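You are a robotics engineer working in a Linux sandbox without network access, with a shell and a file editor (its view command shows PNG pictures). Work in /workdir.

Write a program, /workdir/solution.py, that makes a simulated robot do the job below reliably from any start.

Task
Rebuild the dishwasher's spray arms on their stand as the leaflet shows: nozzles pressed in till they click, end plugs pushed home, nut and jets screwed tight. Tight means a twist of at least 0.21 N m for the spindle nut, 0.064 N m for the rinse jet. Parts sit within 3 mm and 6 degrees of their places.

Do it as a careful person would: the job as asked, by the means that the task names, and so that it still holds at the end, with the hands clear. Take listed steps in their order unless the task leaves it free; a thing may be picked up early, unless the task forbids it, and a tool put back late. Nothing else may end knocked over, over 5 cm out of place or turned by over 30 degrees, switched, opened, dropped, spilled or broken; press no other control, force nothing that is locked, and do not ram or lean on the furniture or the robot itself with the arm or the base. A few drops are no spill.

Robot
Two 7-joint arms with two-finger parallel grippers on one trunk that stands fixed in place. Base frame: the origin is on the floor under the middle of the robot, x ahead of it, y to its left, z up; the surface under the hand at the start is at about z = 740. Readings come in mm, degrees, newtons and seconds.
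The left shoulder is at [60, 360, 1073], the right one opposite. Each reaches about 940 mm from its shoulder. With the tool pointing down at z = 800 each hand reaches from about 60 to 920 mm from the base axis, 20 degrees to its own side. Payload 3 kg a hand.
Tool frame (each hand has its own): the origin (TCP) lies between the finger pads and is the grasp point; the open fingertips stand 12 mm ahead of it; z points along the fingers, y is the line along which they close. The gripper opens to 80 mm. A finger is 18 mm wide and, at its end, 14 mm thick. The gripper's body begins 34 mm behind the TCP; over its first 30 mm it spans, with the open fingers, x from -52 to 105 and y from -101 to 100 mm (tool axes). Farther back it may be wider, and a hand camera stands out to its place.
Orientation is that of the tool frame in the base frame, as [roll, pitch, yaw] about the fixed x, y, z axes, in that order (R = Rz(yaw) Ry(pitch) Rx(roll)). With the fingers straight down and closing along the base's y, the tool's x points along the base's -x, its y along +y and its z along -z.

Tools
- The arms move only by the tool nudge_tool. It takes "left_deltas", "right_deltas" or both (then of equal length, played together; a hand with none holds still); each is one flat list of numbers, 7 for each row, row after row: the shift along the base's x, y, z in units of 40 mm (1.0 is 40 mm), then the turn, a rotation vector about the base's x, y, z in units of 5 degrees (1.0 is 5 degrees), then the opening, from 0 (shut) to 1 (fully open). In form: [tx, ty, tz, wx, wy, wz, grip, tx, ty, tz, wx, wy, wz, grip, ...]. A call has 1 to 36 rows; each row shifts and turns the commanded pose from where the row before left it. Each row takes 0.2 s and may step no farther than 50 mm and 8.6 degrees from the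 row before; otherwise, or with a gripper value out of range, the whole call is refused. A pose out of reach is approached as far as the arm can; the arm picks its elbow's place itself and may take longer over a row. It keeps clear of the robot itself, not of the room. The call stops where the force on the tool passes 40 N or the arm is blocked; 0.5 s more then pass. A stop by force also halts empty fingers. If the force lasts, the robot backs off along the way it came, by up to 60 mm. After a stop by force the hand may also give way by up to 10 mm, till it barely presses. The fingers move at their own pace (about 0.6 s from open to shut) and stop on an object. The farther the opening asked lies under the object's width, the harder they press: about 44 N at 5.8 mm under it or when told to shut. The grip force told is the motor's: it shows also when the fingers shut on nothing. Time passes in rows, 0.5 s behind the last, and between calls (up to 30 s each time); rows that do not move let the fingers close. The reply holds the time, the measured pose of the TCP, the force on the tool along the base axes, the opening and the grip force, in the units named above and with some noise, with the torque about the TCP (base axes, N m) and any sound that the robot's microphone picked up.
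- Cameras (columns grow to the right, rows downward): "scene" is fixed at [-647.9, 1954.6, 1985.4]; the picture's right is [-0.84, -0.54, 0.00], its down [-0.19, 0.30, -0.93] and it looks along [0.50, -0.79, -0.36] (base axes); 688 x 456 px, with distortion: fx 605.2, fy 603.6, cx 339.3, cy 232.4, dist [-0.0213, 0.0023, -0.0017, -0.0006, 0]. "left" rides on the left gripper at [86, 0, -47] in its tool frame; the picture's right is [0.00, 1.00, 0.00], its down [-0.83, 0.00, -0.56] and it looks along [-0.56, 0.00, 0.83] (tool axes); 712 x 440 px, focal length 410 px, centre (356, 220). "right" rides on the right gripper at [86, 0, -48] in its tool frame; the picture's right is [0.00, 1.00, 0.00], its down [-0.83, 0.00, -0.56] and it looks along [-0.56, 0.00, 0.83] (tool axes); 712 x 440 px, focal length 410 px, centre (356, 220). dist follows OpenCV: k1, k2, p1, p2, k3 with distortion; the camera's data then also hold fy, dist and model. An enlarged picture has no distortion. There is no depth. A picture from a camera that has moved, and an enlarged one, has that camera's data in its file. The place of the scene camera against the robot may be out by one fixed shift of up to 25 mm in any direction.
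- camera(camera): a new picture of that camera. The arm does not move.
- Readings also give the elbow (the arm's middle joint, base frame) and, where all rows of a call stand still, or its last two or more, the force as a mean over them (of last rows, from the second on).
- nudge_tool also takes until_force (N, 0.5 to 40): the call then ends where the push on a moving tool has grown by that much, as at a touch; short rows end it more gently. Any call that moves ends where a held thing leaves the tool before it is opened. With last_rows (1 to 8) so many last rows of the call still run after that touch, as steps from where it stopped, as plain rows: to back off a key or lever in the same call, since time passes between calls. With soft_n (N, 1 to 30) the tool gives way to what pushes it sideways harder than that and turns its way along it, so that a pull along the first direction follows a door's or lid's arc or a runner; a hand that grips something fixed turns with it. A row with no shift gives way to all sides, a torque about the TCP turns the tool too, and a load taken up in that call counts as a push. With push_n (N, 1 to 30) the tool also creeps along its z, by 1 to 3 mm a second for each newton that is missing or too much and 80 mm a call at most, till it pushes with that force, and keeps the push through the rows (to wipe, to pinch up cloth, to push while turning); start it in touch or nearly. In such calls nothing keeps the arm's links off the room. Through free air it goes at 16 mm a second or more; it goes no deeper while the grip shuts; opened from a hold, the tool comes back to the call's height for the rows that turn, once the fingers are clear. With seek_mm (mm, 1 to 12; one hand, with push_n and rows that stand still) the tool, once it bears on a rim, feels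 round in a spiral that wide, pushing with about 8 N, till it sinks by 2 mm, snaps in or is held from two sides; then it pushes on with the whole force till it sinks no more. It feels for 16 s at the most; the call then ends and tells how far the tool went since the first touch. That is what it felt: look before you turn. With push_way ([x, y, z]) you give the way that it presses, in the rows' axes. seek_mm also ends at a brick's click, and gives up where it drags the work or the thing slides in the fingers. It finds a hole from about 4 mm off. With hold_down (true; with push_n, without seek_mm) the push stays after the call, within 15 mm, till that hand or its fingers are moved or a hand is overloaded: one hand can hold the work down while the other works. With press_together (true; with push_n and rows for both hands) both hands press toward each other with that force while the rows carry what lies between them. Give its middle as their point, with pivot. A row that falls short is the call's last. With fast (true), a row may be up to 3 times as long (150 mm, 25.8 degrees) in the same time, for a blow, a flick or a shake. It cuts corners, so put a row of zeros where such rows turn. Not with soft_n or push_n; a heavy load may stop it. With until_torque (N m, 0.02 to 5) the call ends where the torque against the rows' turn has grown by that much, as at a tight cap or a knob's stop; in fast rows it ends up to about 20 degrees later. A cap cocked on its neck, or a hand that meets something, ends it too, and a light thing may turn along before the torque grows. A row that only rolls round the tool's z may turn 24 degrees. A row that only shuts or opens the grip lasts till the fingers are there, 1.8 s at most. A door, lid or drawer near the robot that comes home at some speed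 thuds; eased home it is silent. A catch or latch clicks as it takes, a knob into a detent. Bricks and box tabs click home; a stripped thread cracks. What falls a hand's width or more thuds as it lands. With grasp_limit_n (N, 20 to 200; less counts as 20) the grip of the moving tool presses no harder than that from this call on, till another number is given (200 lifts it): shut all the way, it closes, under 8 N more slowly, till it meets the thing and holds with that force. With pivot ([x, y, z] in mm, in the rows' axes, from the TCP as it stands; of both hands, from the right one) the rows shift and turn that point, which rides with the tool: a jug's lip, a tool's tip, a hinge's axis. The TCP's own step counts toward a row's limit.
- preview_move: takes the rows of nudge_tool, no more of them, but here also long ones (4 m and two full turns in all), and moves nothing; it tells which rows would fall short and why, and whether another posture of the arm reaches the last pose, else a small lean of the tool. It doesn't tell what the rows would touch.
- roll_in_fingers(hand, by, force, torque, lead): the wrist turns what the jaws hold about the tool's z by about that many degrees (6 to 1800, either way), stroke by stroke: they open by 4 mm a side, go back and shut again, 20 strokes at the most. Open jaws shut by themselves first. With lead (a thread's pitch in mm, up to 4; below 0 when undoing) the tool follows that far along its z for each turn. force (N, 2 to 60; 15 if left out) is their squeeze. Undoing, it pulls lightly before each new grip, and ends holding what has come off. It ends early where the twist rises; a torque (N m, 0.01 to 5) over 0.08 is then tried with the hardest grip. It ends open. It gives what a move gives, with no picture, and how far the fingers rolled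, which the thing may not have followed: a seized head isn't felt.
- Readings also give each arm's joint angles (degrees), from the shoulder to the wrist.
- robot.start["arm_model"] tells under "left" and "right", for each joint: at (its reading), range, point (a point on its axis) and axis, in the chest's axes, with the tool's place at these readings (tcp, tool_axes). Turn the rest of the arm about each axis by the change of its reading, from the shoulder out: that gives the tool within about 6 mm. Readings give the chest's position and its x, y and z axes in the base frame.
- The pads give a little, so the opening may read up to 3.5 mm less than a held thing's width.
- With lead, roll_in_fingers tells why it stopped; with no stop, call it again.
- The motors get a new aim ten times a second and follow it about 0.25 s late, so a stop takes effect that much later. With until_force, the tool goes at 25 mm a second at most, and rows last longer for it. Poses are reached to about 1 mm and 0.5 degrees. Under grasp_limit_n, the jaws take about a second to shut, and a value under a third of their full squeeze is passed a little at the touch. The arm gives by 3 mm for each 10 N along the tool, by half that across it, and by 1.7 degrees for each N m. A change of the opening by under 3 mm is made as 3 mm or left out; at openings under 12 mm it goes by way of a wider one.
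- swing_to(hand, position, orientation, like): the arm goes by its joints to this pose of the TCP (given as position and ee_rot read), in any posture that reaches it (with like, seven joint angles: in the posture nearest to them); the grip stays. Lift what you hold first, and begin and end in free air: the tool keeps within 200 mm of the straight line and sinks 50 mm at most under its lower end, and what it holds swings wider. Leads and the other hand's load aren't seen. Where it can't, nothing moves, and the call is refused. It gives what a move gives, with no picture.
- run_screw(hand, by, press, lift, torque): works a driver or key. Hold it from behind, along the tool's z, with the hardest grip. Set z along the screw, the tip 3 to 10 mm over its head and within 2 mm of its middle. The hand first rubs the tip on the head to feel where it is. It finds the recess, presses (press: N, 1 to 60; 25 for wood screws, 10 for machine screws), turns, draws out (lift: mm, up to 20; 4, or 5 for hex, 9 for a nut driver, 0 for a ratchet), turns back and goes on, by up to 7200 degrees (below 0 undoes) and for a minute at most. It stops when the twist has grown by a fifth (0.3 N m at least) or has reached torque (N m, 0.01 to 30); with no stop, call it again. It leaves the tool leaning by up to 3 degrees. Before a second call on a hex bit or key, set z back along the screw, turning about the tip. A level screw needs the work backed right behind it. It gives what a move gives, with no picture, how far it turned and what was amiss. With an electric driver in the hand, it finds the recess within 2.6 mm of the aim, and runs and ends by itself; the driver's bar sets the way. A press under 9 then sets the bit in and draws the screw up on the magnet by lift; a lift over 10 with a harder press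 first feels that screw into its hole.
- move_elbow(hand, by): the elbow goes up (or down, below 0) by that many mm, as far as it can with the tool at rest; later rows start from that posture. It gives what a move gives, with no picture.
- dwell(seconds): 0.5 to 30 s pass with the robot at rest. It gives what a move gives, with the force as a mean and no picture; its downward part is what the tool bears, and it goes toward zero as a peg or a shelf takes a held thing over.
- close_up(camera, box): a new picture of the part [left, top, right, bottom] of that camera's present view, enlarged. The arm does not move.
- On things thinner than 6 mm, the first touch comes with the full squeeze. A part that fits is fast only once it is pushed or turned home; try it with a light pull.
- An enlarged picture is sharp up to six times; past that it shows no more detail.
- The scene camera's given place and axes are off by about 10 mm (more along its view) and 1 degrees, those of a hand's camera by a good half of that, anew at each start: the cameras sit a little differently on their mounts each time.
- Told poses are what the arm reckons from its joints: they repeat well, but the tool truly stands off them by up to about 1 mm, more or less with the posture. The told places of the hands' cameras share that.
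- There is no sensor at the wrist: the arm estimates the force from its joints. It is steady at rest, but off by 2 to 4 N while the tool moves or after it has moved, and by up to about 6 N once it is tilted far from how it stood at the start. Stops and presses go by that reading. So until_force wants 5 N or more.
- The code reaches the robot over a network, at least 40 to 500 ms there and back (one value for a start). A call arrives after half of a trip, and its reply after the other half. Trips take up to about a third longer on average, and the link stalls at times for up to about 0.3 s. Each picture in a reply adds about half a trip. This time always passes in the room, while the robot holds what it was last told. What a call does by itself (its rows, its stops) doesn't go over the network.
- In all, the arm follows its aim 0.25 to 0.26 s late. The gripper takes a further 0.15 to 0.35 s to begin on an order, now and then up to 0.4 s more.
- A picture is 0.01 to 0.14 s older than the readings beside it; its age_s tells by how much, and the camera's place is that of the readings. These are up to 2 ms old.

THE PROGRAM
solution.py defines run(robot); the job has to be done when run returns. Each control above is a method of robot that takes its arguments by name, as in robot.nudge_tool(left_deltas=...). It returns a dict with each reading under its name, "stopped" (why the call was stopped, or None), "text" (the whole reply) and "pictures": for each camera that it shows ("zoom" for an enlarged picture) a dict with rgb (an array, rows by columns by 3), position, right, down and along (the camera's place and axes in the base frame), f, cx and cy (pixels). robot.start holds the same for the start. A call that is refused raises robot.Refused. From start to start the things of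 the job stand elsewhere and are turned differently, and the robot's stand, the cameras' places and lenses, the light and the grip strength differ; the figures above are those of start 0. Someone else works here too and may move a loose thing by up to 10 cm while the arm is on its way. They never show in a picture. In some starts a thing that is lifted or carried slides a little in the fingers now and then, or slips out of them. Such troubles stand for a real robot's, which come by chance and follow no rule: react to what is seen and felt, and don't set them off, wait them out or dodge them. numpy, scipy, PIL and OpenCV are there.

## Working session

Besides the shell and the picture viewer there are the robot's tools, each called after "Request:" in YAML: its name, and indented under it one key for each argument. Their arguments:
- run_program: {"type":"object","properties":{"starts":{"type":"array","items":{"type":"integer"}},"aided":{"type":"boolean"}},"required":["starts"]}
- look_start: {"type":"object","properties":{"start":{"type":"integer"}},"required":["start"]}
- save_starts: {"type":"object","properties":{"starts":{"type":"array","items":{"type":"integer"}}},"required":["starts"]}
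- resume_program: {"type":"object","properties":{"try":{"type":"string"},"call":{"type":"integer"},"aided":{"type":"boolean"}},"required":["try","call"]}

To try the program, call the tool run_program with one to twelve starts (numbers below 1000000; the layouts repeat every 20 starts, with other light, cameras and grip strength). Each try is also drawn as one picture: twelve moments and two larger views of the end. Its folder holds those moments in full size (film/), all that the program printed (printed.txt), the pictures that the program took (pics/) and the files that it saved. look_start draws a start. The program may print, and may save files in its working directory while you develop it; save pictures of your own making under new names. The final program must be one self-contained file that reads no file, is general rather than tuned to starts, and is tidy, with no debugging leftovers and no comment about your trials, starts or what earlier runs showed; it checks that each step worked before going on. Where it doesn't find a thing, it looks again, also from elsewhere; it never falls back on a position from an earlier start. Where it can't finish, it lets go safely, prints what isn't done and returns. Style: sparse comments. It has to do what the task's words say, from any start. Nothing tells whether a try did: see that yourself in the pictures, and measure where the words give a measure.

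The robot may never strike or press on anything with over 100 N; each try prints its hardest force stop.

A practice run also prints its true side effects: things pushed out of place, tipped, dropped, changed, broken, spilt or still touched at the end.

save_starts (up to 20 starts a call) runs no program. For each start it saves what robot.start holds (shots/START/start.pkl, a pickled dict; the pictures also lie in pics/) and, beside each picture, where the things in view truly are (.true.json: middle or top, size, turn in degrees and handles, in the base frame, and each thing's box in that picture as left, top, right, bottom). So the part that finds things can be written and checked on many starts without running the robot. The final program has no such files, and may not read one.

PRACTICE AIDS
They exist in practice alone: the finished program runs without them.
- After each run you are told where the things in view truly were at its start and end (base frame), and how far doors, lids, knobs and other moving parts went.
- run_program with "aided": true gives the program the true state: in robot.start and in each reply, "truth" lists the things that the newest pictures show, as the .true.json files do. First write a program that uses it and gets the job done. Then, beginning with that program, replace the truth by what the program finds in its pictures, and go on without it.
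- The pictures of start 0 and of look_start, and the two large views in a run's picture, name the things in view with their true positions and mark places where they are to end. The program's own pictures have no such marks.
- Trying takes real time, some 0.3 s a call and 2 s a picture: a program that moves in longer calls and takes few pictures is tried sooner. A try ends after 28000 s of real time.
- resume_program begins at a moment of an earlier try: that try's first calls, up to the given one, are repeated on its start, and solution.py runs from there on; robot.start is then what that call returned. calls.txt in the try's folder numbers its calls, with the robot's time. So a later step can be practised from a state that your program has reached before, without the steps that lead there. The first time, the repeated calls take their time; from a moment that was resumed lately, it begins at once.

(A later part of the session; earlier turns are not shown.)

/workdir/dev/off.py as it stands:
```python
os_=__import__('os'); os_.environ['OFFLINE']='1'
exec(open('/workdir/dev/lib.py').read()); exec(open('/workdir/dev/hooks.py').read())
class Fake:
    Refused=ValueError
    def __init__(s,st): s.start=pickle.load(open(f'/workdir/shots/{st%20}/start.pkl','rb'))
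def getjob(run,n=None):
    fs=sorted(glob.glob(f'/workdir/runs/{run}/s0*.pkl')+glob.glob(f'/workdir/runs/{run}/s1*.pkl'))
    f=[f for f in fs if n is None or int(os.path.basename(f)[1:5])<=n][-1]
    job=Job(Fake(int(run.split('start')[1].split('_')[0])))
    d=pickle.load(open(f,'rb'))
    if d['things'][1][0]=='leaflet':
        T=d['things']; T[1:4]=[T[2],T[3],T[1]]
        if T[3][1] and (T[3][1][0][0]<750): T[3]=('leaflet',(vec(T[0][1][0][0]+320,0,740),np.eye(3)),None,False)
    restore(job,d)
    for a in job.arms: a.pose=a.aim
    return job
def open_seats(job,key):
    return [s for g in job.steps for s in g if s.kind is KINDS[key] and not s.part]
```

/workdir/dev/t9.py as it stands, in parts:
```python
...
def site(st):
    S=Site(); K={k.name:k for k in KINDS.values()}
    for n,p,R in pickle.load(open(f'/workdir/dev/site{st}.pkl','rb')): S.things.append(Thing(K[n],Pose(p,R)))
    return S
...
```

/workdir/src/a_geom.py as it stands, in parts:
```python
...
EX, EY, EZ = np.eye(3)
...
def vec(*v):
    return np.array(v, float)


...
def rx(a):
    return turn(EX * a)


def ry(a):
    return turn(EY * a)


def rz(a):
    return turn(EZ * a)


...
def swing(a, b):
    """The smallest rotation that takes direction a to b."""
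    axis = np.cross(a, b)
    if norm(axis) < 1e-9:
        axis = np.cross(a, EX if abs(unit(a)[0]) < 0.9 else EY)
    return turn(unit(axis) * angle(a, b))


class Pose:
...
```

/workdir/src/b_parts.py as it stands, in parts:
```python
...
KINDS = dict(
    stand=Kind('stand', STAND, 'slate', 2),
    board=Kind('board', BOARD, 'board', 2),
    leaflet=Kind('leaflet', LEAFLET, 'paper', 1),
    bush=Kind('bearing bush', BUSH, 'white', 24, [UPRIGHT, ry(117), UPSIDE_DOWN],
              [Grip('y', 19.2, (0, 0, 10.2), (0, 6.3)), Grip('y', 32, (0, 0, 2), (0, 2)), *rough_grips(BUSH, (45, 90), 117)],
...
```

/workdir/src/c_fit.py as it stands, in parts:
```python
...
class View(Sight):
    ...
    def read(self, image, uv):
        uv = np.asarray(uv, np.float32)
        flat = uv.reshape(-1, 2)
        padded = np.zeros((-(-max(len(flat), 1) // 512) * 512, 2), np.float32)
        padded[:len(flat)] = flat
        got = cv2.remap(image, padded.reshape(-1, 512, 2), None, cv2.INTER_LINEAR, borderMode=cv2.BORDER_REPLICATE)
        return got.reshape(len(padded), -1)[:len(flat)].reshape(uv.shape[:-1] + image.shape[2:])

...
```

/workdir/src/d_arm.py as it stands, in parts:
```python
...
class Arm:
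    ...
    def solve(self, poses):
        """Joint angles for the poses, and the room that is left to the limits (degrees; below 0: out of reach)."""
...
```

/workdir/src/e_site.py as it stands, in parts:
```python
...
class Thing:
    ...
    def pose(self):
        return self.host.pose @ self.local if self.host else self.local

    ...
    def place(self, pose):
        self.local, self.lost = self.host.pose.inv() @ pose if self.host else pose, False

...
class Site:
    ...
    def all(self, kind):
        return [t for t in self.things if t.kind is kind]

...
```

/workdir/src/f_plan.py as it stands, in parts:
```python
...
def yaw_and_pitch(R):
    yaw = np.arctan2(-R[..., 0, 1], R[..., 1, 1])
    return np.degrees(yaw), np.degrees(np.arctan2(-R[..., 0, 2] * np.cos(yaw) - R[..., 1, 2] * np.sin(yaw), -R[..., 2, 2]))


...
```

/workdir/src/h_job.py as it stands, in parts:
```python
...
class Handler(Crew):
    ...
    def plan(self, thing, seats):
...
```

```bash
cd /workdir; grep -n "^\[27[3-9] \|^\[28[0-9] " runs/046_start209/log.txt | cut -c1-250 | sed -n '3,8p;14,22p'; W=170 dev/lg 046_start209 273 | grep "TROUBLE\|askew\|grip\|laid\|found\|TRUTH" | head -20; W=170 dev/lg 046_start210 92 | grep "TROUBLE\|askew\|grip\|laid\|found\|TRUTH\|plan\|SABO" | head -9;  W=170 dev/lg 046_start210 330 | grep "TROUBLE\|askew\|grip\|laid\|found\|TRUTH\|plan\|SABO" | head -12
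```

```text
398:[273 760s] plan rinse arm right 18.6 RELAY [ 560.74 -267.47  753.28] [-123.   14.] [ 675. -520.  760.] [-60.  22.] [ 0.   22.34 18.7 ] 31.8 3.0
399:[273 760s] plan rinse arm right 18.8 RELAY [ 560.74 -267.47  753.28] [ 57. -14.] [ 675. -520.  760.] [ 60. -22.] [ 0.   22.34 18.7 ] 31.8 3.0
400:[273 760s] plan rinse arm right 20.7 RELAY [ 560.74 -267.47  753.28] [-123.   22.] [ 675. -520.  760.] [-90.  30.] [ 0.   23.01 16.2 ] 31.8 3.0
401:[273 760s] plan rinse arm right 20.9 RELAY [ 560.74 -267.47  753.28] [ 57. -22.] [ 675. -520.  760.] [ 60. -30.] [ 0.   23.01 16.2 ] 31.8 3.0
402:[273 760s] plan rinse arm right 31.6 RELAY [ 560.74 -267.47  753.28] [-123.   14.] [ 675. -520.  760.] [-60.  22.] [ 0.   22.34 18.7 ] 31.8 3.0
403:[273 760s] plan rinse arm right 31.8 RELAY [ 560.74 -267.47  753.28] [ 57. -14.] [ 675. -520.  760.] [ 60. -22.] [ 0.   22.34 18.7 ] 31.8 3.0
409:[273 760s] plan rinse arm right 46.9 RELAY [ 560.74 -267.47  753.28] [ 57. -22.] [ 675. -520.  760.] [ 60. -30.] [ 0.   23.01 16.2 ] 31.8 3.0
410:[273 760s] TROUBLE the rinse arm is out of reach
411:[274 792s]   . nudge_tool {'right_deltas': 2} [541.0, -241.6, 988.4] [-179.9, -14.7, 130.7] F[0.0, -1.3, -2.5] T[0.28, 0.11, 0.01] w79.9 g0.0 q[3, 1, 7, 129, 15, 58, 51] head pan, tilt: [-2.8, 47.3]
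412:[275 795s]   . nudge_tool {'right_deltas': 12} [517.1, -274.6, 1022.5] [179.9, -15.0, -169.4] F[-0.9, -0.8, -2.9] T[0.11, 0.05, -0.01] w79.9 g0.0 q[3, -2, 7, 126, 0, 71, 0] head pan, tilt: [-2.8, 47.3]
413:[276 795s] sight 276 stand [ 0.74 -0.23 -0.01  0.    0.   -0.01] 0.77
414:[276 795s] sight 276 board [-0.47  0.59  0.    0.    0.   -0.07] 0.8
415:[276 795s] sight 276 thrust ring [-0.54  0.76 -0.    0.    0.    0.  ] 0.71
416:[276 795s] sight 276 rinse jet [-0.44  0.08 -0.    0.    0.   -0.2 ] 0.49
417:[276 795s] sight 276 rinse jet [-0.1  -0.07 -0.    0.    0.   -0.05] 0.38
[273 760s] askew rinse arm [ 561.11 -265.74  763.  ] [ 560.7 -267.5  753.3] z[0.   0.18 0.98] yaw 146.7 [ 560.74 -266.05  761.15] 0.74
[273 760s] TRUTH [('spray arm stand', [603.0, -69.0, 793.0], -118.0, 0), ('steel wash arm', [604.0, -70.0, 788.0], 62.0, 0), ('steel rinse arm', [560.0, -267.0, 760.0], -
[273 760s] TROUBLE the rinse arm is out of reach
[278 813s] found rinse arm [ 562.1 -262.3  740. ] z[0. 0. 1.] yaw 148.1 0.59
[293 851s] askew rinse arm [ 560.44 -266.15  763.  ] [ 560.6 -267.5  753.8] z[0.   0.17 0.98] yaw 146.7 [ 560.62 -266.09  761.73] 0.74
[293 851s] TRUTH [('spray arm stand', [603.0, -69.0, 793.0], -118.0, 0), ('steel wash arm', [604.0, -70.0, 788.0], 62.0, 0), ('steel rinse arm', [560.0, -267.0, 760.0], -
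[293 851s] TROUBLE the rinse arm is out of reach
[298 903s] found rinse arm [ 562.4 -262.4  740. ] z[0. 0. 1.] yaw 148.1 0.6
[313 940s] askew rinse arm [ 560.8  -266.26  763.  ] [ 560.7 -267.3  753.8] z[-0.    0.17  0.98] yaw 146.7 [ 560.66 -265.94  761.72] 0.73
[313 940s] TRUTH [('spray arm stand', [603.0, -69.0, 793.0], -118.0, 0), ('steel wash arm', [604.0, -70.0, 788.0], 62.0, 0), ('steel rinse arm', [560.0, -267.0, 760.0], -
[323 975s] grip rinse arm 31.6 31.8 [-0.09 -0.33 -0.13 -0.12  0.25 -0.23]
[327 985s] laid [-0.47 -0.29  0.98  0.58 -0.   -0.12] [-0.9 -0.9 -0.8]
[332 993s] found rinse arm [ 687.2 -524.6  740. ] z[0. 0. 1.] yaw 150.3 0.7
[332 993s] TROUBLE found no way to take the rinse arm
[333 1024s] TROUBLE found no way to take the rinse arm
[345 1055s] askew rinse arm [ 676.69 -518.77  763.  ] [ 675.1 -518.6  760.5] z[-0.01 -0.02  1.  ] yaw 150.0 [ 675.04 -518.8   768.49] 0.7
[345 1055s] TRUTH [('spray arm stand', [603.0, -69.0, 793.0], -118.0, 0), ('steel wash arm', [604.0, -70.0, 788.0], 62.0, 0), ('steel rinse arm', [674.0, -520.0, 768.0], 
[356 1085s] grip rinse arm 31.9 31.8 [ 0.29  0.2  -0.52 -0.27  0.08 -0.04]
[362 1096s] laid [ 0.31 -0.03  0.38  0.02 -0.3  -0.22] [ 0.1 -1.6 -1.1]
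[368 1107s] found rinse arm [ 687.9 -526.2  740. ] z[0. 0. 1.] yaw 152.2 0.72
[92 198s] SABOTAGE wash arm plate [501.45 128.68 756.07]
[96 206s] TRUTH [('steel wash arm', [491.0, 136.0, 759.0], 52.0, 20)]
[100 218s] found wash arm [491.1 137.3 740. ] z[0. 0. 1.] yaw 51.8 0.62
[100 218s] plan wash arm left 2.2 final [491.12 137.32 740.  ] [52. 15.] [550.26  97.16 773.63] [52. 15.] [31.7   0.   23.48] 36 7.0
[110 239s] grip wash arm 37.2 36 [ 1.1   0.08  2.87  0.02 -0.14 -0.23]
[112 242s] TROUBLE the left arm did not get through (stopped in row 4 (left hand): the held thing left the tool; the commanded pose is now the measured one)
[118 259s] found wash arm [488.6 140.5 740. ] z[0. 0. 1.] yaw 51.1 0.63
[118 259s] plan wash arm left 2.1 final [488.57 140.52 740.  ] [51. 15.] [550.52  97.09 773.6 ] [52. 15.] [31.7   0.   23.48] 36 7.0
[127 278s] grip wash arm 37.4 36 [ 0.36  0.15  2.25 -0.32 -0.24 -0.44]
[330 736s] SABOTAGE spindle nut board [629.48 -97.81 765.07]
[334 743s] TRUTH [('spindle nut', [622.0, -81.0, 755.0], 99.0, 90)]
[338 750s] found spindle nut [616.  -82.2 755.7] z[0.99 0.15 0.  ] yaw 8.5 0.73
[338 750s] plan spindle nut right 20.0 RELAY [616.03 -82.19 755.7 ] [98. -0.] [ 580.  -265.   775.7] [150.  -0.] [-0.53  4.07  7.85] 16.0 7.0
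[347 782s] grip spindle nut 15.8 16.0 [-0.02 -0.21 -0.48 -0.21  0.07  0.12]
[351 792s] laid [ 0.54  0.37  0.21  0.17 -0.1   0.  ] [-2.  -0.8  0.6]
[354 796s] plan spindle nut right 9.2 final [ 580.  -265.   775.7] [60. 45.] [550.71  97.89 835.73] [157. -45.] [-2.3  0.  12.3] 31.4 7.0
[365 815s] grip spindle nut 29.0 31.4 [-0.17 -0.29 -0.14  0.04  0.06 -0.24]
[367 819s] TROUBLE the right arm did not get through (stopped in row 6 (right hand): the held thing left the tool; the commanded pose is now the measured one)
[373 831s] found spindle nut [ 626.7 -185.5  760. ] z[0. 0. 1.] yaw 0.0 0.78
[373 831s] plan spindle nut right 0.6 final [ 626.75 -185.47  760.  ] [75. -0.] [550.71  97.89 835.73] [67. -0.] [-0.    0.   14.55] 31.4 7.0
[385 850s] grip spindle nut 31.0 31.4 [ 0.05  0.22 -0.04  0.17  0.26 -0.2 ]
```

```bash
cd /workdir; cat > /tmp/q.py <<'E'
exec(open('/workdir/dev/off.py').read())
job=getjob('046_start209',273); thing=job.site.all(KINDS['rinse'])[0]
thing.place(Pose((560.7,-267.5,753.3),rz(146.7)@rx(9)@ry(-5.7)) ); print(thing.pose.R[:,2])
thing.place(Pose((560.7,-267.5,753.3),swing(EZ,vec(0,.18,.98))@rz(146.7)))
thing.askew=True
p=job.planner.plan(thing,open_seats(job,'rinse')); arm=p.arm
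for T in (p.start@p.grasp,p.goal@p.grasp):
    q,r=arm.solve([T]); print(T.p,yaw_and_pitch(T.R),np.round(q),r,np.linalg.det(T.R),T.R[2,1])
print(arm.limits.T)
E
python3 /tmp/q.py;  W=170 dev/lg 046_start209 313 | grep "plan\|preview" | head -8
```

```text
[0.17 0.08 0.98]
[ 550.14 -279.54  776.74] (np.float64(57.134721135460396), np.float64(1.2337433399871072)) [[ 14.  25.  -5. 138. -11.  13. -36.]] [14.17] 0.9999999999999998 -0.09918180676630793
[ 675.   -500.76  780.88] (np.float64(-90.00000000000001), np.float64(-7.499999999999983)) [[ -8.  39.  -4. 109. -10.  31.  87.]] [31.77] 0.9999999999999998 -1.59848483507178e-17
[[-164.  -99. -164.    6. -164.  -33. -209.]
 [ 164.   99.  164.  174.  164.  179.  119.]]
[313 940s] plan rinse arm right 27.1 RELAY [ 560.67 -267.34  753.84] [57. -7.] [ 675. -520.  760.] [ 60. -15.] [ 0.   20.86 19.89] 31.8 3.0
[314 940s]   . preview_move {'right_deltas': 17} every row is in reach
[315 940s]   . preview_move {'right_deltas': 20} every row is in reach
[345 1055s] plan rinse arm right 0.4 final [ 675.14 -518.65  760.49] [-30.  -0.] [603.61 -67.88 811.67] [-28.   0.] [-0.    0.   15.15] 31.8 7.0
[346 1055s]   . preview_move {'right_deltas': 9} every row is in reach
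[347 1055s]   . preview_move {'right_deltas': 29} every row is in reach
[368 1107s] plan spindle nut right 0.5 final [ 630.52 -423.8   760.01] [-15.  -0.] [603.61 -67.88 835.67] [-13.   0.] [-0.    0.   14.55] 31.4 7.0
[369 1107s]   . preview_move {'right_deltas': 7} every row is in reach
```

```bash
cd /workdir && cat dev/final.py && grep -n "level or thing.host" src/*.py | head && wc -l src/*.py
```

```text
# builds the final solution.py from src, without the dev calls
import glob, re, ast, builtins, sys
parts = []
for f in sorted(glob.glob('/workdir/src/*.py')):
    lines = [l for l in open(f).read().rstrip('\n').split('\n')
             if not re.match(r'\s*(self\.force = |log\(|DRAW\.append\(|truth\(|dump\(|if len\(found\) > 1: log\()', l)]
    parts.append('\n'.join(lines))
text = '\n\n\n'.join(parts) + '\n'
tree = ast.parse(text)
assert not re.search(r'(?<![.\w])(log|ps|truth|dump)\(|DRAW|\.n\b', text)
# names that are stored and never read, or read and never stored
names = [n for n in ast.walk(tree) if isinstance(n, ast.Name)]
stored = {n.id for n in names if isinstance(n.ctx, ast.Store)} | {n.name for n in ast.walk(tree) if isinstance(n, (ast.FunctionDef, ast.ClassDef))}
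stored |= {a.arg for a in ast.walk(tree) if isinstance(a, ast.arg)} | {(a.asname or a.name) for a in ast.walk(tree) if isinstance(a, ast.alias)}
stored |= {h.name for h in ast.walk(tree) if isinstance(h, ast.ExceptHandler)}
read = {n.id for n in names if isinstance(n.ctx, ast.Load)}
attrs = {n.attr for n in ast.walk(tree) if isinstance(n, ast.Attribute) and isinstance(n.ctx, ast.Load)}
print('undefined', read - stored - set(dir(builtins)))
print('unused', stored - read - attrs - {'_', 'run', None, '__init__', '__call__', '__matmul__'})
print('unused attrs', {n.attr for n in ast.walk(tree) if isinstance(n, ast.Attribute) and isinstance(n.ctx, ast.Store)} - attrs)
for fn in ast.walk(tree):
    if isinstance(fn, ast.FunctionDef):
        s = {n.id for n in ast.walk(fn) if isinstance(n, ast.Name) and isinstance(n.ctx, ast.Store)} | {a.arg for a in fn.args.args}
        r = {n.id for n in ast.walk(fn) if isinstance(n, ast.Name) and isinstance(n.ctx, ast.Load)}
        if s - r - {'_', 'self'}: print('unused in', fn.name, s - r - {'_', 'self'})
open(sys.argv[1] if len(sys.argv) > 1 else '/workdir/solution.py', 'w').write(text)
print(len(text.split('\n')), 'lines; longest', max(map(len, text.split('\n'))))
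src/e_site.py:108:            if not (level or thing.host) and any(s.depth(p.inv()(seen(shape.cloud))) > 3 for s, p in blockers if s in (BOARD, STAND)):
src/e_site.py:116:        if best[1] < 0.6 and not (level or thing.host) and spread > shape.radius / 2:
   250 src/a_geom.py
   188 src/b_parts.py
   319 src/c_fit.py
   225 src/d_arm.py
   176 src/e_site.py
   303 src/f_plan.py
   224 src/g_crew.py
   645 src/h_job.py
  2330 total
```

```bash
cd /workdir && cat src/e_site.py && grep -n "log(\|DRAW\|truth(\|dump(" src/*.py | cut -c1-200 | head -70
```

```text
# ---------------------------------------------------------------- what stands where

BENCH = (vec(180, -760), vec(1140, 760))
FLOORS = (TABLE + BOARD_TOP, TABLE, TABLE + PLATE_TOP, TABLE + WASH_TOP)
SURE = 0.42
STOCK = dict(stand=1, board=2, leaflet=1, blue=4, red=2, plug=2, ring=1, jet=2, wash=1, rinse=1, coupling=1, bush=1, nut=1)


class Thing:
    """One thing on the bench. Once it is fitted, its pose is kept relative to its host."""

    def __init__(self, kind):
        self.kind, self.shape, self.name = kind, kind.shape, kind.name
        self.host = self.local = None
        self.lost, self.held, self.askew, self.snags = True, False, False, 0

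    @property
    def pose(self):
        return self.host.pose @ self.local if self.host else self.local

    @property
    def middle(self):
        return self.pose(self.shape.middle)

    @property
    def present(self):
        return not (self.lost or self.held) and (not self.host or self.host.present)

    def place(self, pose):
        self.local, self.lost = self.host.pose.inv() @ pose if self.host else pose, False

    def attach(self, host):
        pose, self.host = self.pose, host
        self.place(pose)

    def lose(self):
        self.attach(None)
        self.lost, self.held = True, False

    def rides_on(self, other):
        return self.host is not None and (self.host is other or self.host.rides_on(other))


class Terrain:
    """A height map in millimetre cells. What clears it can also be lowered and lifted straight."""

    def __init__(self, bodies):
        self.size = (BENCH[1] - BENCH[0]).astype(int)
        self.maps = {0: np.full(self.size, TABLE, np.float32)}
        for shape, pose in bodies:
            cloud = pose(shape.cloud)
            (i0, j0), (i1, j1) = self.cells(cloud.min(0) - 2), self.cells(cloud.max(0) + 2)
            xy = np.mgrid[i0:i1 + 1, j0:j1 + 1].reshape(2, -1).T + BENCH[0]
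            patch = self.maps[0][i0:i1 + 1, j0:j1 + 1]
            patch[:] = np.maximum(patch, shape.heights(pose, xy).reshape(patch.shape))

    def cells(self, points):
        return tuple(np.clip(points[..., k] + float(0.5 - BENCH[0][k]), 0, int(self.size[k]) - 1).astype(int) for k in (0, 1))

    def height(self, points, margin=0):
        if margin not in self.maps:
            disc = cv2.getStructuringElement(cv2.MORPH_ELLIPSE if margin < 12 else cv2.MORPH_RECT, (2 * margin + 1,) * 2)
            self.maps[margin] = cv2.dilate(self.maps[0], disc)
        i, j = self.cells(points)
        return self.maps[margin].take(i * self.size[1] + j)

    def headroom(self, points, margin):
        """For each set of points, the least height over whatever stands within the margin."""
        return (points[..., 2] - self.height(points, margin)).min(-1)

    def level_with(self, points, floor):
        return np.abs(self.height(points, 2) - floor) < 1.5


class Site:
    def __init__(self):
        self.things = [Thing(KINDS[name]) for name, count in STOCK.items() for _ in range(count)]

    def all(self, kind):
        return [t for t in self.things if t.kind is kind]

    def bodies(self, but=None):
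        return [(t.shape, t.pose) for t in self.things if t is not but and t.present]

    def screens(self):
        return [(shape, pose) for shape, pose in self.bodies() if shape is not BOARD]

    def terrain(self, but=None):
        return Terrain(self.bodies(but))

    def settle(self, views, thing, pose, spread=4.0):
        """Sharpens a guess of a resting thing. Gives its pose and how well the pictures bear it out."""
        kind, level = thing.kind, abs(pose.R[2, 2]) > 0.99
        riders = [t for t in self.things if t.host is thing and t.kind.stem and not t.held]
        shape = Group(thing.shape, [(t.shape, t.local) for t in riders]) if riders else thing.shape
        others = [t for t in self.things if t is not thing and t not in riders and (t.present or t.rides_on(thing))]
        blockers = [(t.shape, pose @ thing.pose.inv() @ t.pose if t.rides_on(thing) else t.pose) for t in others]
        views = [v for v in views if v.shows(pose(shape.cloud[::5]), blockers).mean() > (0.02 if thing.host else 0.15)]
        if not views:
            return pose, None
        spun = not level or kind.order < 24
        grain = float(np.clip(spread / 3, 1.0, shape.radius / 8))
        spin = spun * min(30, np.degrees(spread / shape.radius) + 4 * (kind.shape is RINSE_ARM))

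        def match(guess):
            seen, merit = fit(views, shape, guess, (2, 2, 0.2 * (shape is not BOARD), 0, 0, spun * (2 if thing.host else 5)), 1.5, blockers)
            colour = tint(views, kind, seen, blockers)
            if not (level or thing.host) and any(s.depth(p.inv()(seen(shape.cloud))) > 3 for s, p in blockers if s in (BOARD, STAND)):
                merit *= 0.6
            return seen, merit * min(1.0, colour / 0.5 if thing.lost else 1.0 if thing.host else 0.6 + colour)

        def search(guess):
            return match(home_in(views, shape, guess, (spread, spread, 0), grain, spin, blockers))

        best = search(pose) if thing.lost else max(match(pose), search(pose), key=lambda found: found[1])
        if best[1] < 0.6 and not (level or thing.host) and spread > shape.radius / 2:
            starts = [rest.spun(yaw, shape.middle) for rest in kind.rockings(pose, 40 * (kind.order > 2)) for yaw in range(0, 360, 45)]
            turned = max(map(search, starts[1:]), key=lambda found: found[1])
            best = turned if turned[1] > best[1] + 0.1 * (not thing.lost) else best
        return best

    def find(self, views, kind, usual=True, region=BENCH, least=SURE):
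        """Looks for the lost things of a kind: where they are kept, or in any way that they can lie."""
        lost = [t for t in self.all(kind) if t.lost and not t.held]
        if not lost:
            return
        terrain, found = self.terrain(), []
        ways = list(itertools.product(kind.rests, FLOORS))
        if not kind.grips:
            ways = [(kind.rests[0], TABLE)]
        elif usual:
            ways = [(kind.rests[0], FLOORS[0])] + [(kind.rests[1], TABLE)] * (kind.shape is NOZZLE)
        for rest, floor in ways:
            if kind.stem and rest is kind.rests[0] and floor != FLOORS[0]:
                continue
            for guess in guesses(views, kind, rest, floor, region, len(lost) + 3, self.screens(), terrain.level_with):
                pose, merit = self.settle(views, lost[0], guess, 4 if kind.grips else 12)
                if merit and merit > least:
                    found.append((merit, pose))
        for merit, pose in sorted(found, key=lambda f: -f[0]):
            middle = pose(kind.shape.middle)
            if lost and all(norm((t.middle - middle)[:2]) > kind.shape.radius for t in self.all(kind) if t.present):
                log('found', kind.name, ps(pose), round(merit, 2))
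                thing = min(lost, key=lambda t: norm(t.middle - middle) if t.pose else np.inf)
                lost.remove(thing)
                if kind.shape is STAND and thing.pose and pose.R[:, 0] @ thing.pose.R[:, 0] < 0:
                    pose = pose @ Pose(R=rz(180))
                thing.place(pose)

    def tumble(self, views, thing, guess):
        """Tries a thing at every tilt and height near a guess. Gives the best pose and how well the pictures bear it out."""
        kind, shape, bodies, terrain = thing.kind, thing.shape, self.bodies(but=thing), self.terrain(but=thing)
        if shape.radius > 50:
            grain, spans = 4.5, (22, 22, 27)
            turns = [rz(guess.yaw + a) @ ry(b) @ rx(c) for a in (-4, 0, 4) for b in range(-24, 25, 4) for c in range(0, 360, 30)]
        else:
            grain, spans = 2.0, (12, 12, 20)
            turns = [rz(a) @ ry(b) @ rz(c) for b in range(0, 181, 20) for c in range(0, 360 // kind.order, 20)
                     for a in np.linspace(0, 360, 1 + int(17 * np.sin(np.radians(b))), endpoint=False)]
        offsets, tries = grid(spans, grain), []
        for R in turns:
            pose = Pose(guess(shape.middle) - R @ shape.middle, R)
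            free = offsets[terrain.headroom(pose(shape.cloud[::3]) + offsets[:, None], 0) > -grain]
            if len(free):
                score = slide(views, shape, pose, free, grain=grain, blockers=bodies)[0]
                tries.append((score.max() + 0.1 * R[2, 2], pose.shifted(free[score.argmax()])))

        def sharpen(pose):
            for reach in (grain, 1.2):
                pose = fit(views, shape, pose, (3, 3, 3, 8, 8, 8), reach, bodies)[0]
            merit = np.mean([fit([view], shape, pose, (0.7, 0.7, 0.7, 0, 0, 0), 1.2, bodies)[1] for view in views])
            sunk = np.mean(pose(shape.cloud)[:, 2] < terrain.height(pose(shape.cloud)) - 2)
            return pose, merit * min(1.0, 0.6 + tint(views, kind, pose, bodies)) - min(0.2, 2 * sunk)

        best = sorted(tries, key=lambda t: -t[0])[:24]
        return max((sharpen(pose) for _, pose in best), key=lambda found: found[1], default=(guess, 0.0))
src/c_fit.py:12:    r, g, b = cv2.split(np.log(rgb.astype(np.float32) + 8))
src/c_fit.py:65:        self.tone = cv2.GaussianBlur(np.log(self.rgb.astype(np.float32) + 25), (0, 0), 0.9)
src/d_arm.py:182:            log('REFUSED swing')
src/e_site.py:143:                log('found', kind.name, ps(pose), round(merit, 2))
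src/g_crew.py:109:                log('mount', arm.side, MOUNT.gap(mount), ps(pose), scatter)
src/g_crew.py:140:        if len(found) > 1: log('   rock', end_on, [(round(f[0].R[2, 2], 2), f[1] and round(f[1], 2)) for f in found])
src/g_crew.py:141:        log('sight', views[0].n, thing.name, thing.pose.gap(pose), merit and round(merit, 2))
src/g_crew.py:142:        DRAW.append((views[0].n, thing.name, pose.p, pose.R))
src/g_crew.py:191:                log('askew', thing.name, point, ps(pose), pose(kind.shape.middle), round(merit, 2)); truth(thing.name.split()[-1])
src/g_crew.py:192:                DRAW.extend((view.n, thing.name, pose.p, pose.R) for view in close)
src/h_job.py:40:            log('plan', thing.name, plan.arm.side, round(plan.cost, 1), 'final' if plan.seat else 'RELAY', thing.pose.p, np.round(yaw_and_pitch((plan.start @ plan.grasp).R)), plan.goal
src/h_job.py:43:                log('CONTORTED', plan.arm.joints)
src/h_job.py:97:        log('grip', thing.name, arm.width, plan.width, tool.gap(arm.pose))
src/h_job.py:118:            log('   hyp', held.gap(tool.inv() @ pose), round(merit, 2))
src/h_job.py:129:        log('load', view.n, thing.name, held.gap(view.tool.inv() @ seen), round(merit, 2), arm.width)
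src/h_job.py:130:        DRAW.append((view.n, thing.name, seen.p, seen.R))
src/h_job.py:145:        log('laid', tool.gap(arm.pose), arm.force)
src/h_job.py:219:        log('mouth', close.n, bearer.name, pose(mouth) - seat.mouth, round(merit, 2))
src/h_job.py:220:        DRAW.append((close.n, bearer.name, pose.p, pose.R))
src/h_job.py:231:        log('entered', view.n, seat.pose.gap(pose), round(merit, 2))
src/h_job.py:232:        DRAW.append((view.n, 'blue nozzle', pose.p, pose.R))
src/h_job.py:247:            log('advance', to, force, touched, round(short(), 1), arm.force, arm.clicked)
src/h_job.py:316:            log('over', tool(seat.lead + 3).gap(arm.pose), arm.force)
src/h_job.py:321:            log('failed', arm.look().n)
src/h_job.py:339:        truth(thing.name.split()[-1], 'stand', 'wash arm')
src/h_job.py:351:            log('rolled', twist, before, short); truth(thing.name.split()[-1], 'stand', 'rinse arm', 'wash arm')
src/h_job.py:382:            log('   hyp', home.gap(pose), round(merit, 2))
src/h_job.py:398:        log('inspect', view.n, thing.name, home.gap(pose), round(seat.short(pose), 1), round(merit, 2))
src/h_job.py:399:        DRAW.append((view.n, thing.name, pose.p, pose.R))
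src/h_job.py:442:                log('poke', arm.pose.p - seat.pose.p, arm.force, arm.clicked)
src/h_job.py:490:                DRAW.append((close.n, thing.name, thing.pose.p, thing.pose.R))
src/h_job.py:492:            log('centre', shift, spin); truth('stand', 'wash arm')
src/h_job.py:508:        log('slid', shift, arm.pose.p - start.p, arm.force); truth('stand', 'wash arm')
src/h_job.py:599:                dump(self, 'step')
src/h_job.py:601:                log('TROUBLE', trouble)
```

```bash
cd /workdir && sed -i 's/DRAW\\.append\\(|/DRAW\\.(append|extend)\\(|/' dev/final.py && grep -n "DRAW" dev/final.py && python3 dev/final.py && cp solution.py /tmp/solution_cand1.py && python3 -c "import ast;ast.parse(open('/workdir/solution.py').read())" && grep -n "#" solution.py | cut -c1-170 | head -40; grep -n "print(" solution.py; grep -n "open(\|import " solution.py | head -20; cat dev/smoke.py | head -30
```

```text
6:             if not re.match(r'\s*(self\.force = |log\(|DRAW\.(append|extend)\(|truth\(|dump\(|if len\(found\) > 1: log\()', l)]
10:assert not re.search(r'(?<![.\w])(log|ps|truth|dump)\(|DRAW|\.n\b', text)
undefined set()
unused set()
unused attrs set()
2311 lines; longest 145
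14:# ---------------------------------------------------------------- geometry
253:# ---------------------------------------------------------------- the things (mm)
358:# The pitch of each thread, the twist that it is tightened with, and the least that will do.
361:# Colours as log red/green, log blue/green and log brightness: their means, then their spreads.
414:# The cost of a fingertip grip on a spray arm's hub, which only serves to roll it over.
443:# ---------------------------------------------------------------- pictures
631:    # A long thing's long edges alone don't tell whether it has moved along them.
743:    # Unknown are the mount, the stand, the fingers, and how far the arm stands off its told pose in each view.
764:# ---------------------------------------------------------------- the arms
845:        # Keep away from a stretched elbow, from a wrist that would flip, and from the other hand's resting place.
989:# ---------------------------------------------------------------- what stands where
1166:# ---------------------------------------------------------------- choosing grasps
1384:        # A fallen part for the spindle may have to be laid down twice: to get at it, and then to stand it up.
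1398:                # The last resort is to get the thing to a roomier place, and to plan anew from there.
1471:# ---------------------------------------------------------------- moving about and looking
1606:        # A slight tilt hardly shows from the end.
1664:        # A part that keeps giving trouble may not lie in any of the usual ways.
1691:# ---------------------------------------------------------------- taking and laying down
1799:        # The distance from the camera is hard to see, so a part is only shifted across the line of sight.
1857:# ---------------------------------------------------------------- the job
1897:        # In a flat view a slight error in height is a large one along the bench, so the height is measured too.
1922:            # The arm gives more along the tool than across it, so a firm push with a slanting tool has to lean.
1929:        # The fingertips may meet the host before the part is home.
1999:            # A plug may have tipped in the fingers, which doesn't show from behind, so it is taken anew.
2058:        # Where the part felt home, another place has to look clearly better.
2228:        # A lost part may be in the way, and lying ones need the most room, so these go first; one that gave trouble waits.
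2270:                print(f'Trying again: {trouble}.')
2299:                print(f'The {arm.side} hand could not be cleared: {trouble}')
2307:        print(f'Stopped: {trouble}.')
2310:    print('Not done: ' + ', '.join(undone) if undone else 'The spray arms are rebuilt.')
2:import itertools
3:import re
5:import cv2
6:import numpy as np
7:from scipy.optimize import least_squares
8:from scipy.spatial.transform import Rotation
# smoke test: a kinematic fake robot with blank pictures; vision is stubbed to say "as believed"
exec(open('/workdir/dev/off.py').read())
import random
run=sys.argv[1]; random.seed(int(sys.argv[2]) if len(sys.argv)>2 else 0); P=float(os.environ.get('P',0))
n=int(os.path.basename(glob.glob(f'/workdir/runs/{run}/s0*survey.pkl')[0])[1:5]); job=getjob(run,n)
V=os.environ.get('V')
def log(*a):
    if V or a[0] in('TROUBLE',): print(*a)
dump=truth=lambda *a:None
def play(self,poses,**o):
    self.rows(poses); self.aim=self.pose=poses[-1]; self.joints=self.solve([self.pose])[0][0]
    if self.opening>0: self.width=self.opening
    elif self.width>0 and not self.load: self.width=CUR.get('w',0)
    if 'until_force' in o and self.load and CUR.get('seat'):
        s=CUR['seat']; short=s.short(self.pose@self.load[1]); stop=0 if random.random()>P else random.uniform(0,s.lead)
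        if short<stop:
            self.aim=self.pose=self.pose.shifted(s.way*(short-stop)); self.clicked=stop==0; return 'touch'
Arm.play=play; Arm.can=lambda s,p:True
def unwind(s): s.aim=s.pose=Pose((620,s.sign*280,1060),stance(0))
Arm.unwind=unwind; Arm.lift_elbow=lambda s:None; Arm.twist=lambda s,by,t,l:t
def look(s,points=None):
    v=View(dict(rgb=np.full((440,712,3),100,np.uint8),f=410,cx=356,cy=220),s.pose,s.mount,s.blockers(s.pose),np.zeros(3)); v.n=0; return v
Arm.look=look
CUR={}
_grip=Handler.grip
def grip(s,thing,plan): CUR['w']=plan.width; CUR['seat']=None; _grip(s,thing,plan); CUR['w']=0
Handler.grip=grip
_drive=Job.drive
def drive(s,arm,seat): CUR['seat']=seat; r=_drive(s,arm,seat); CUR['seat']=None; return r
Job.drive=drive
```

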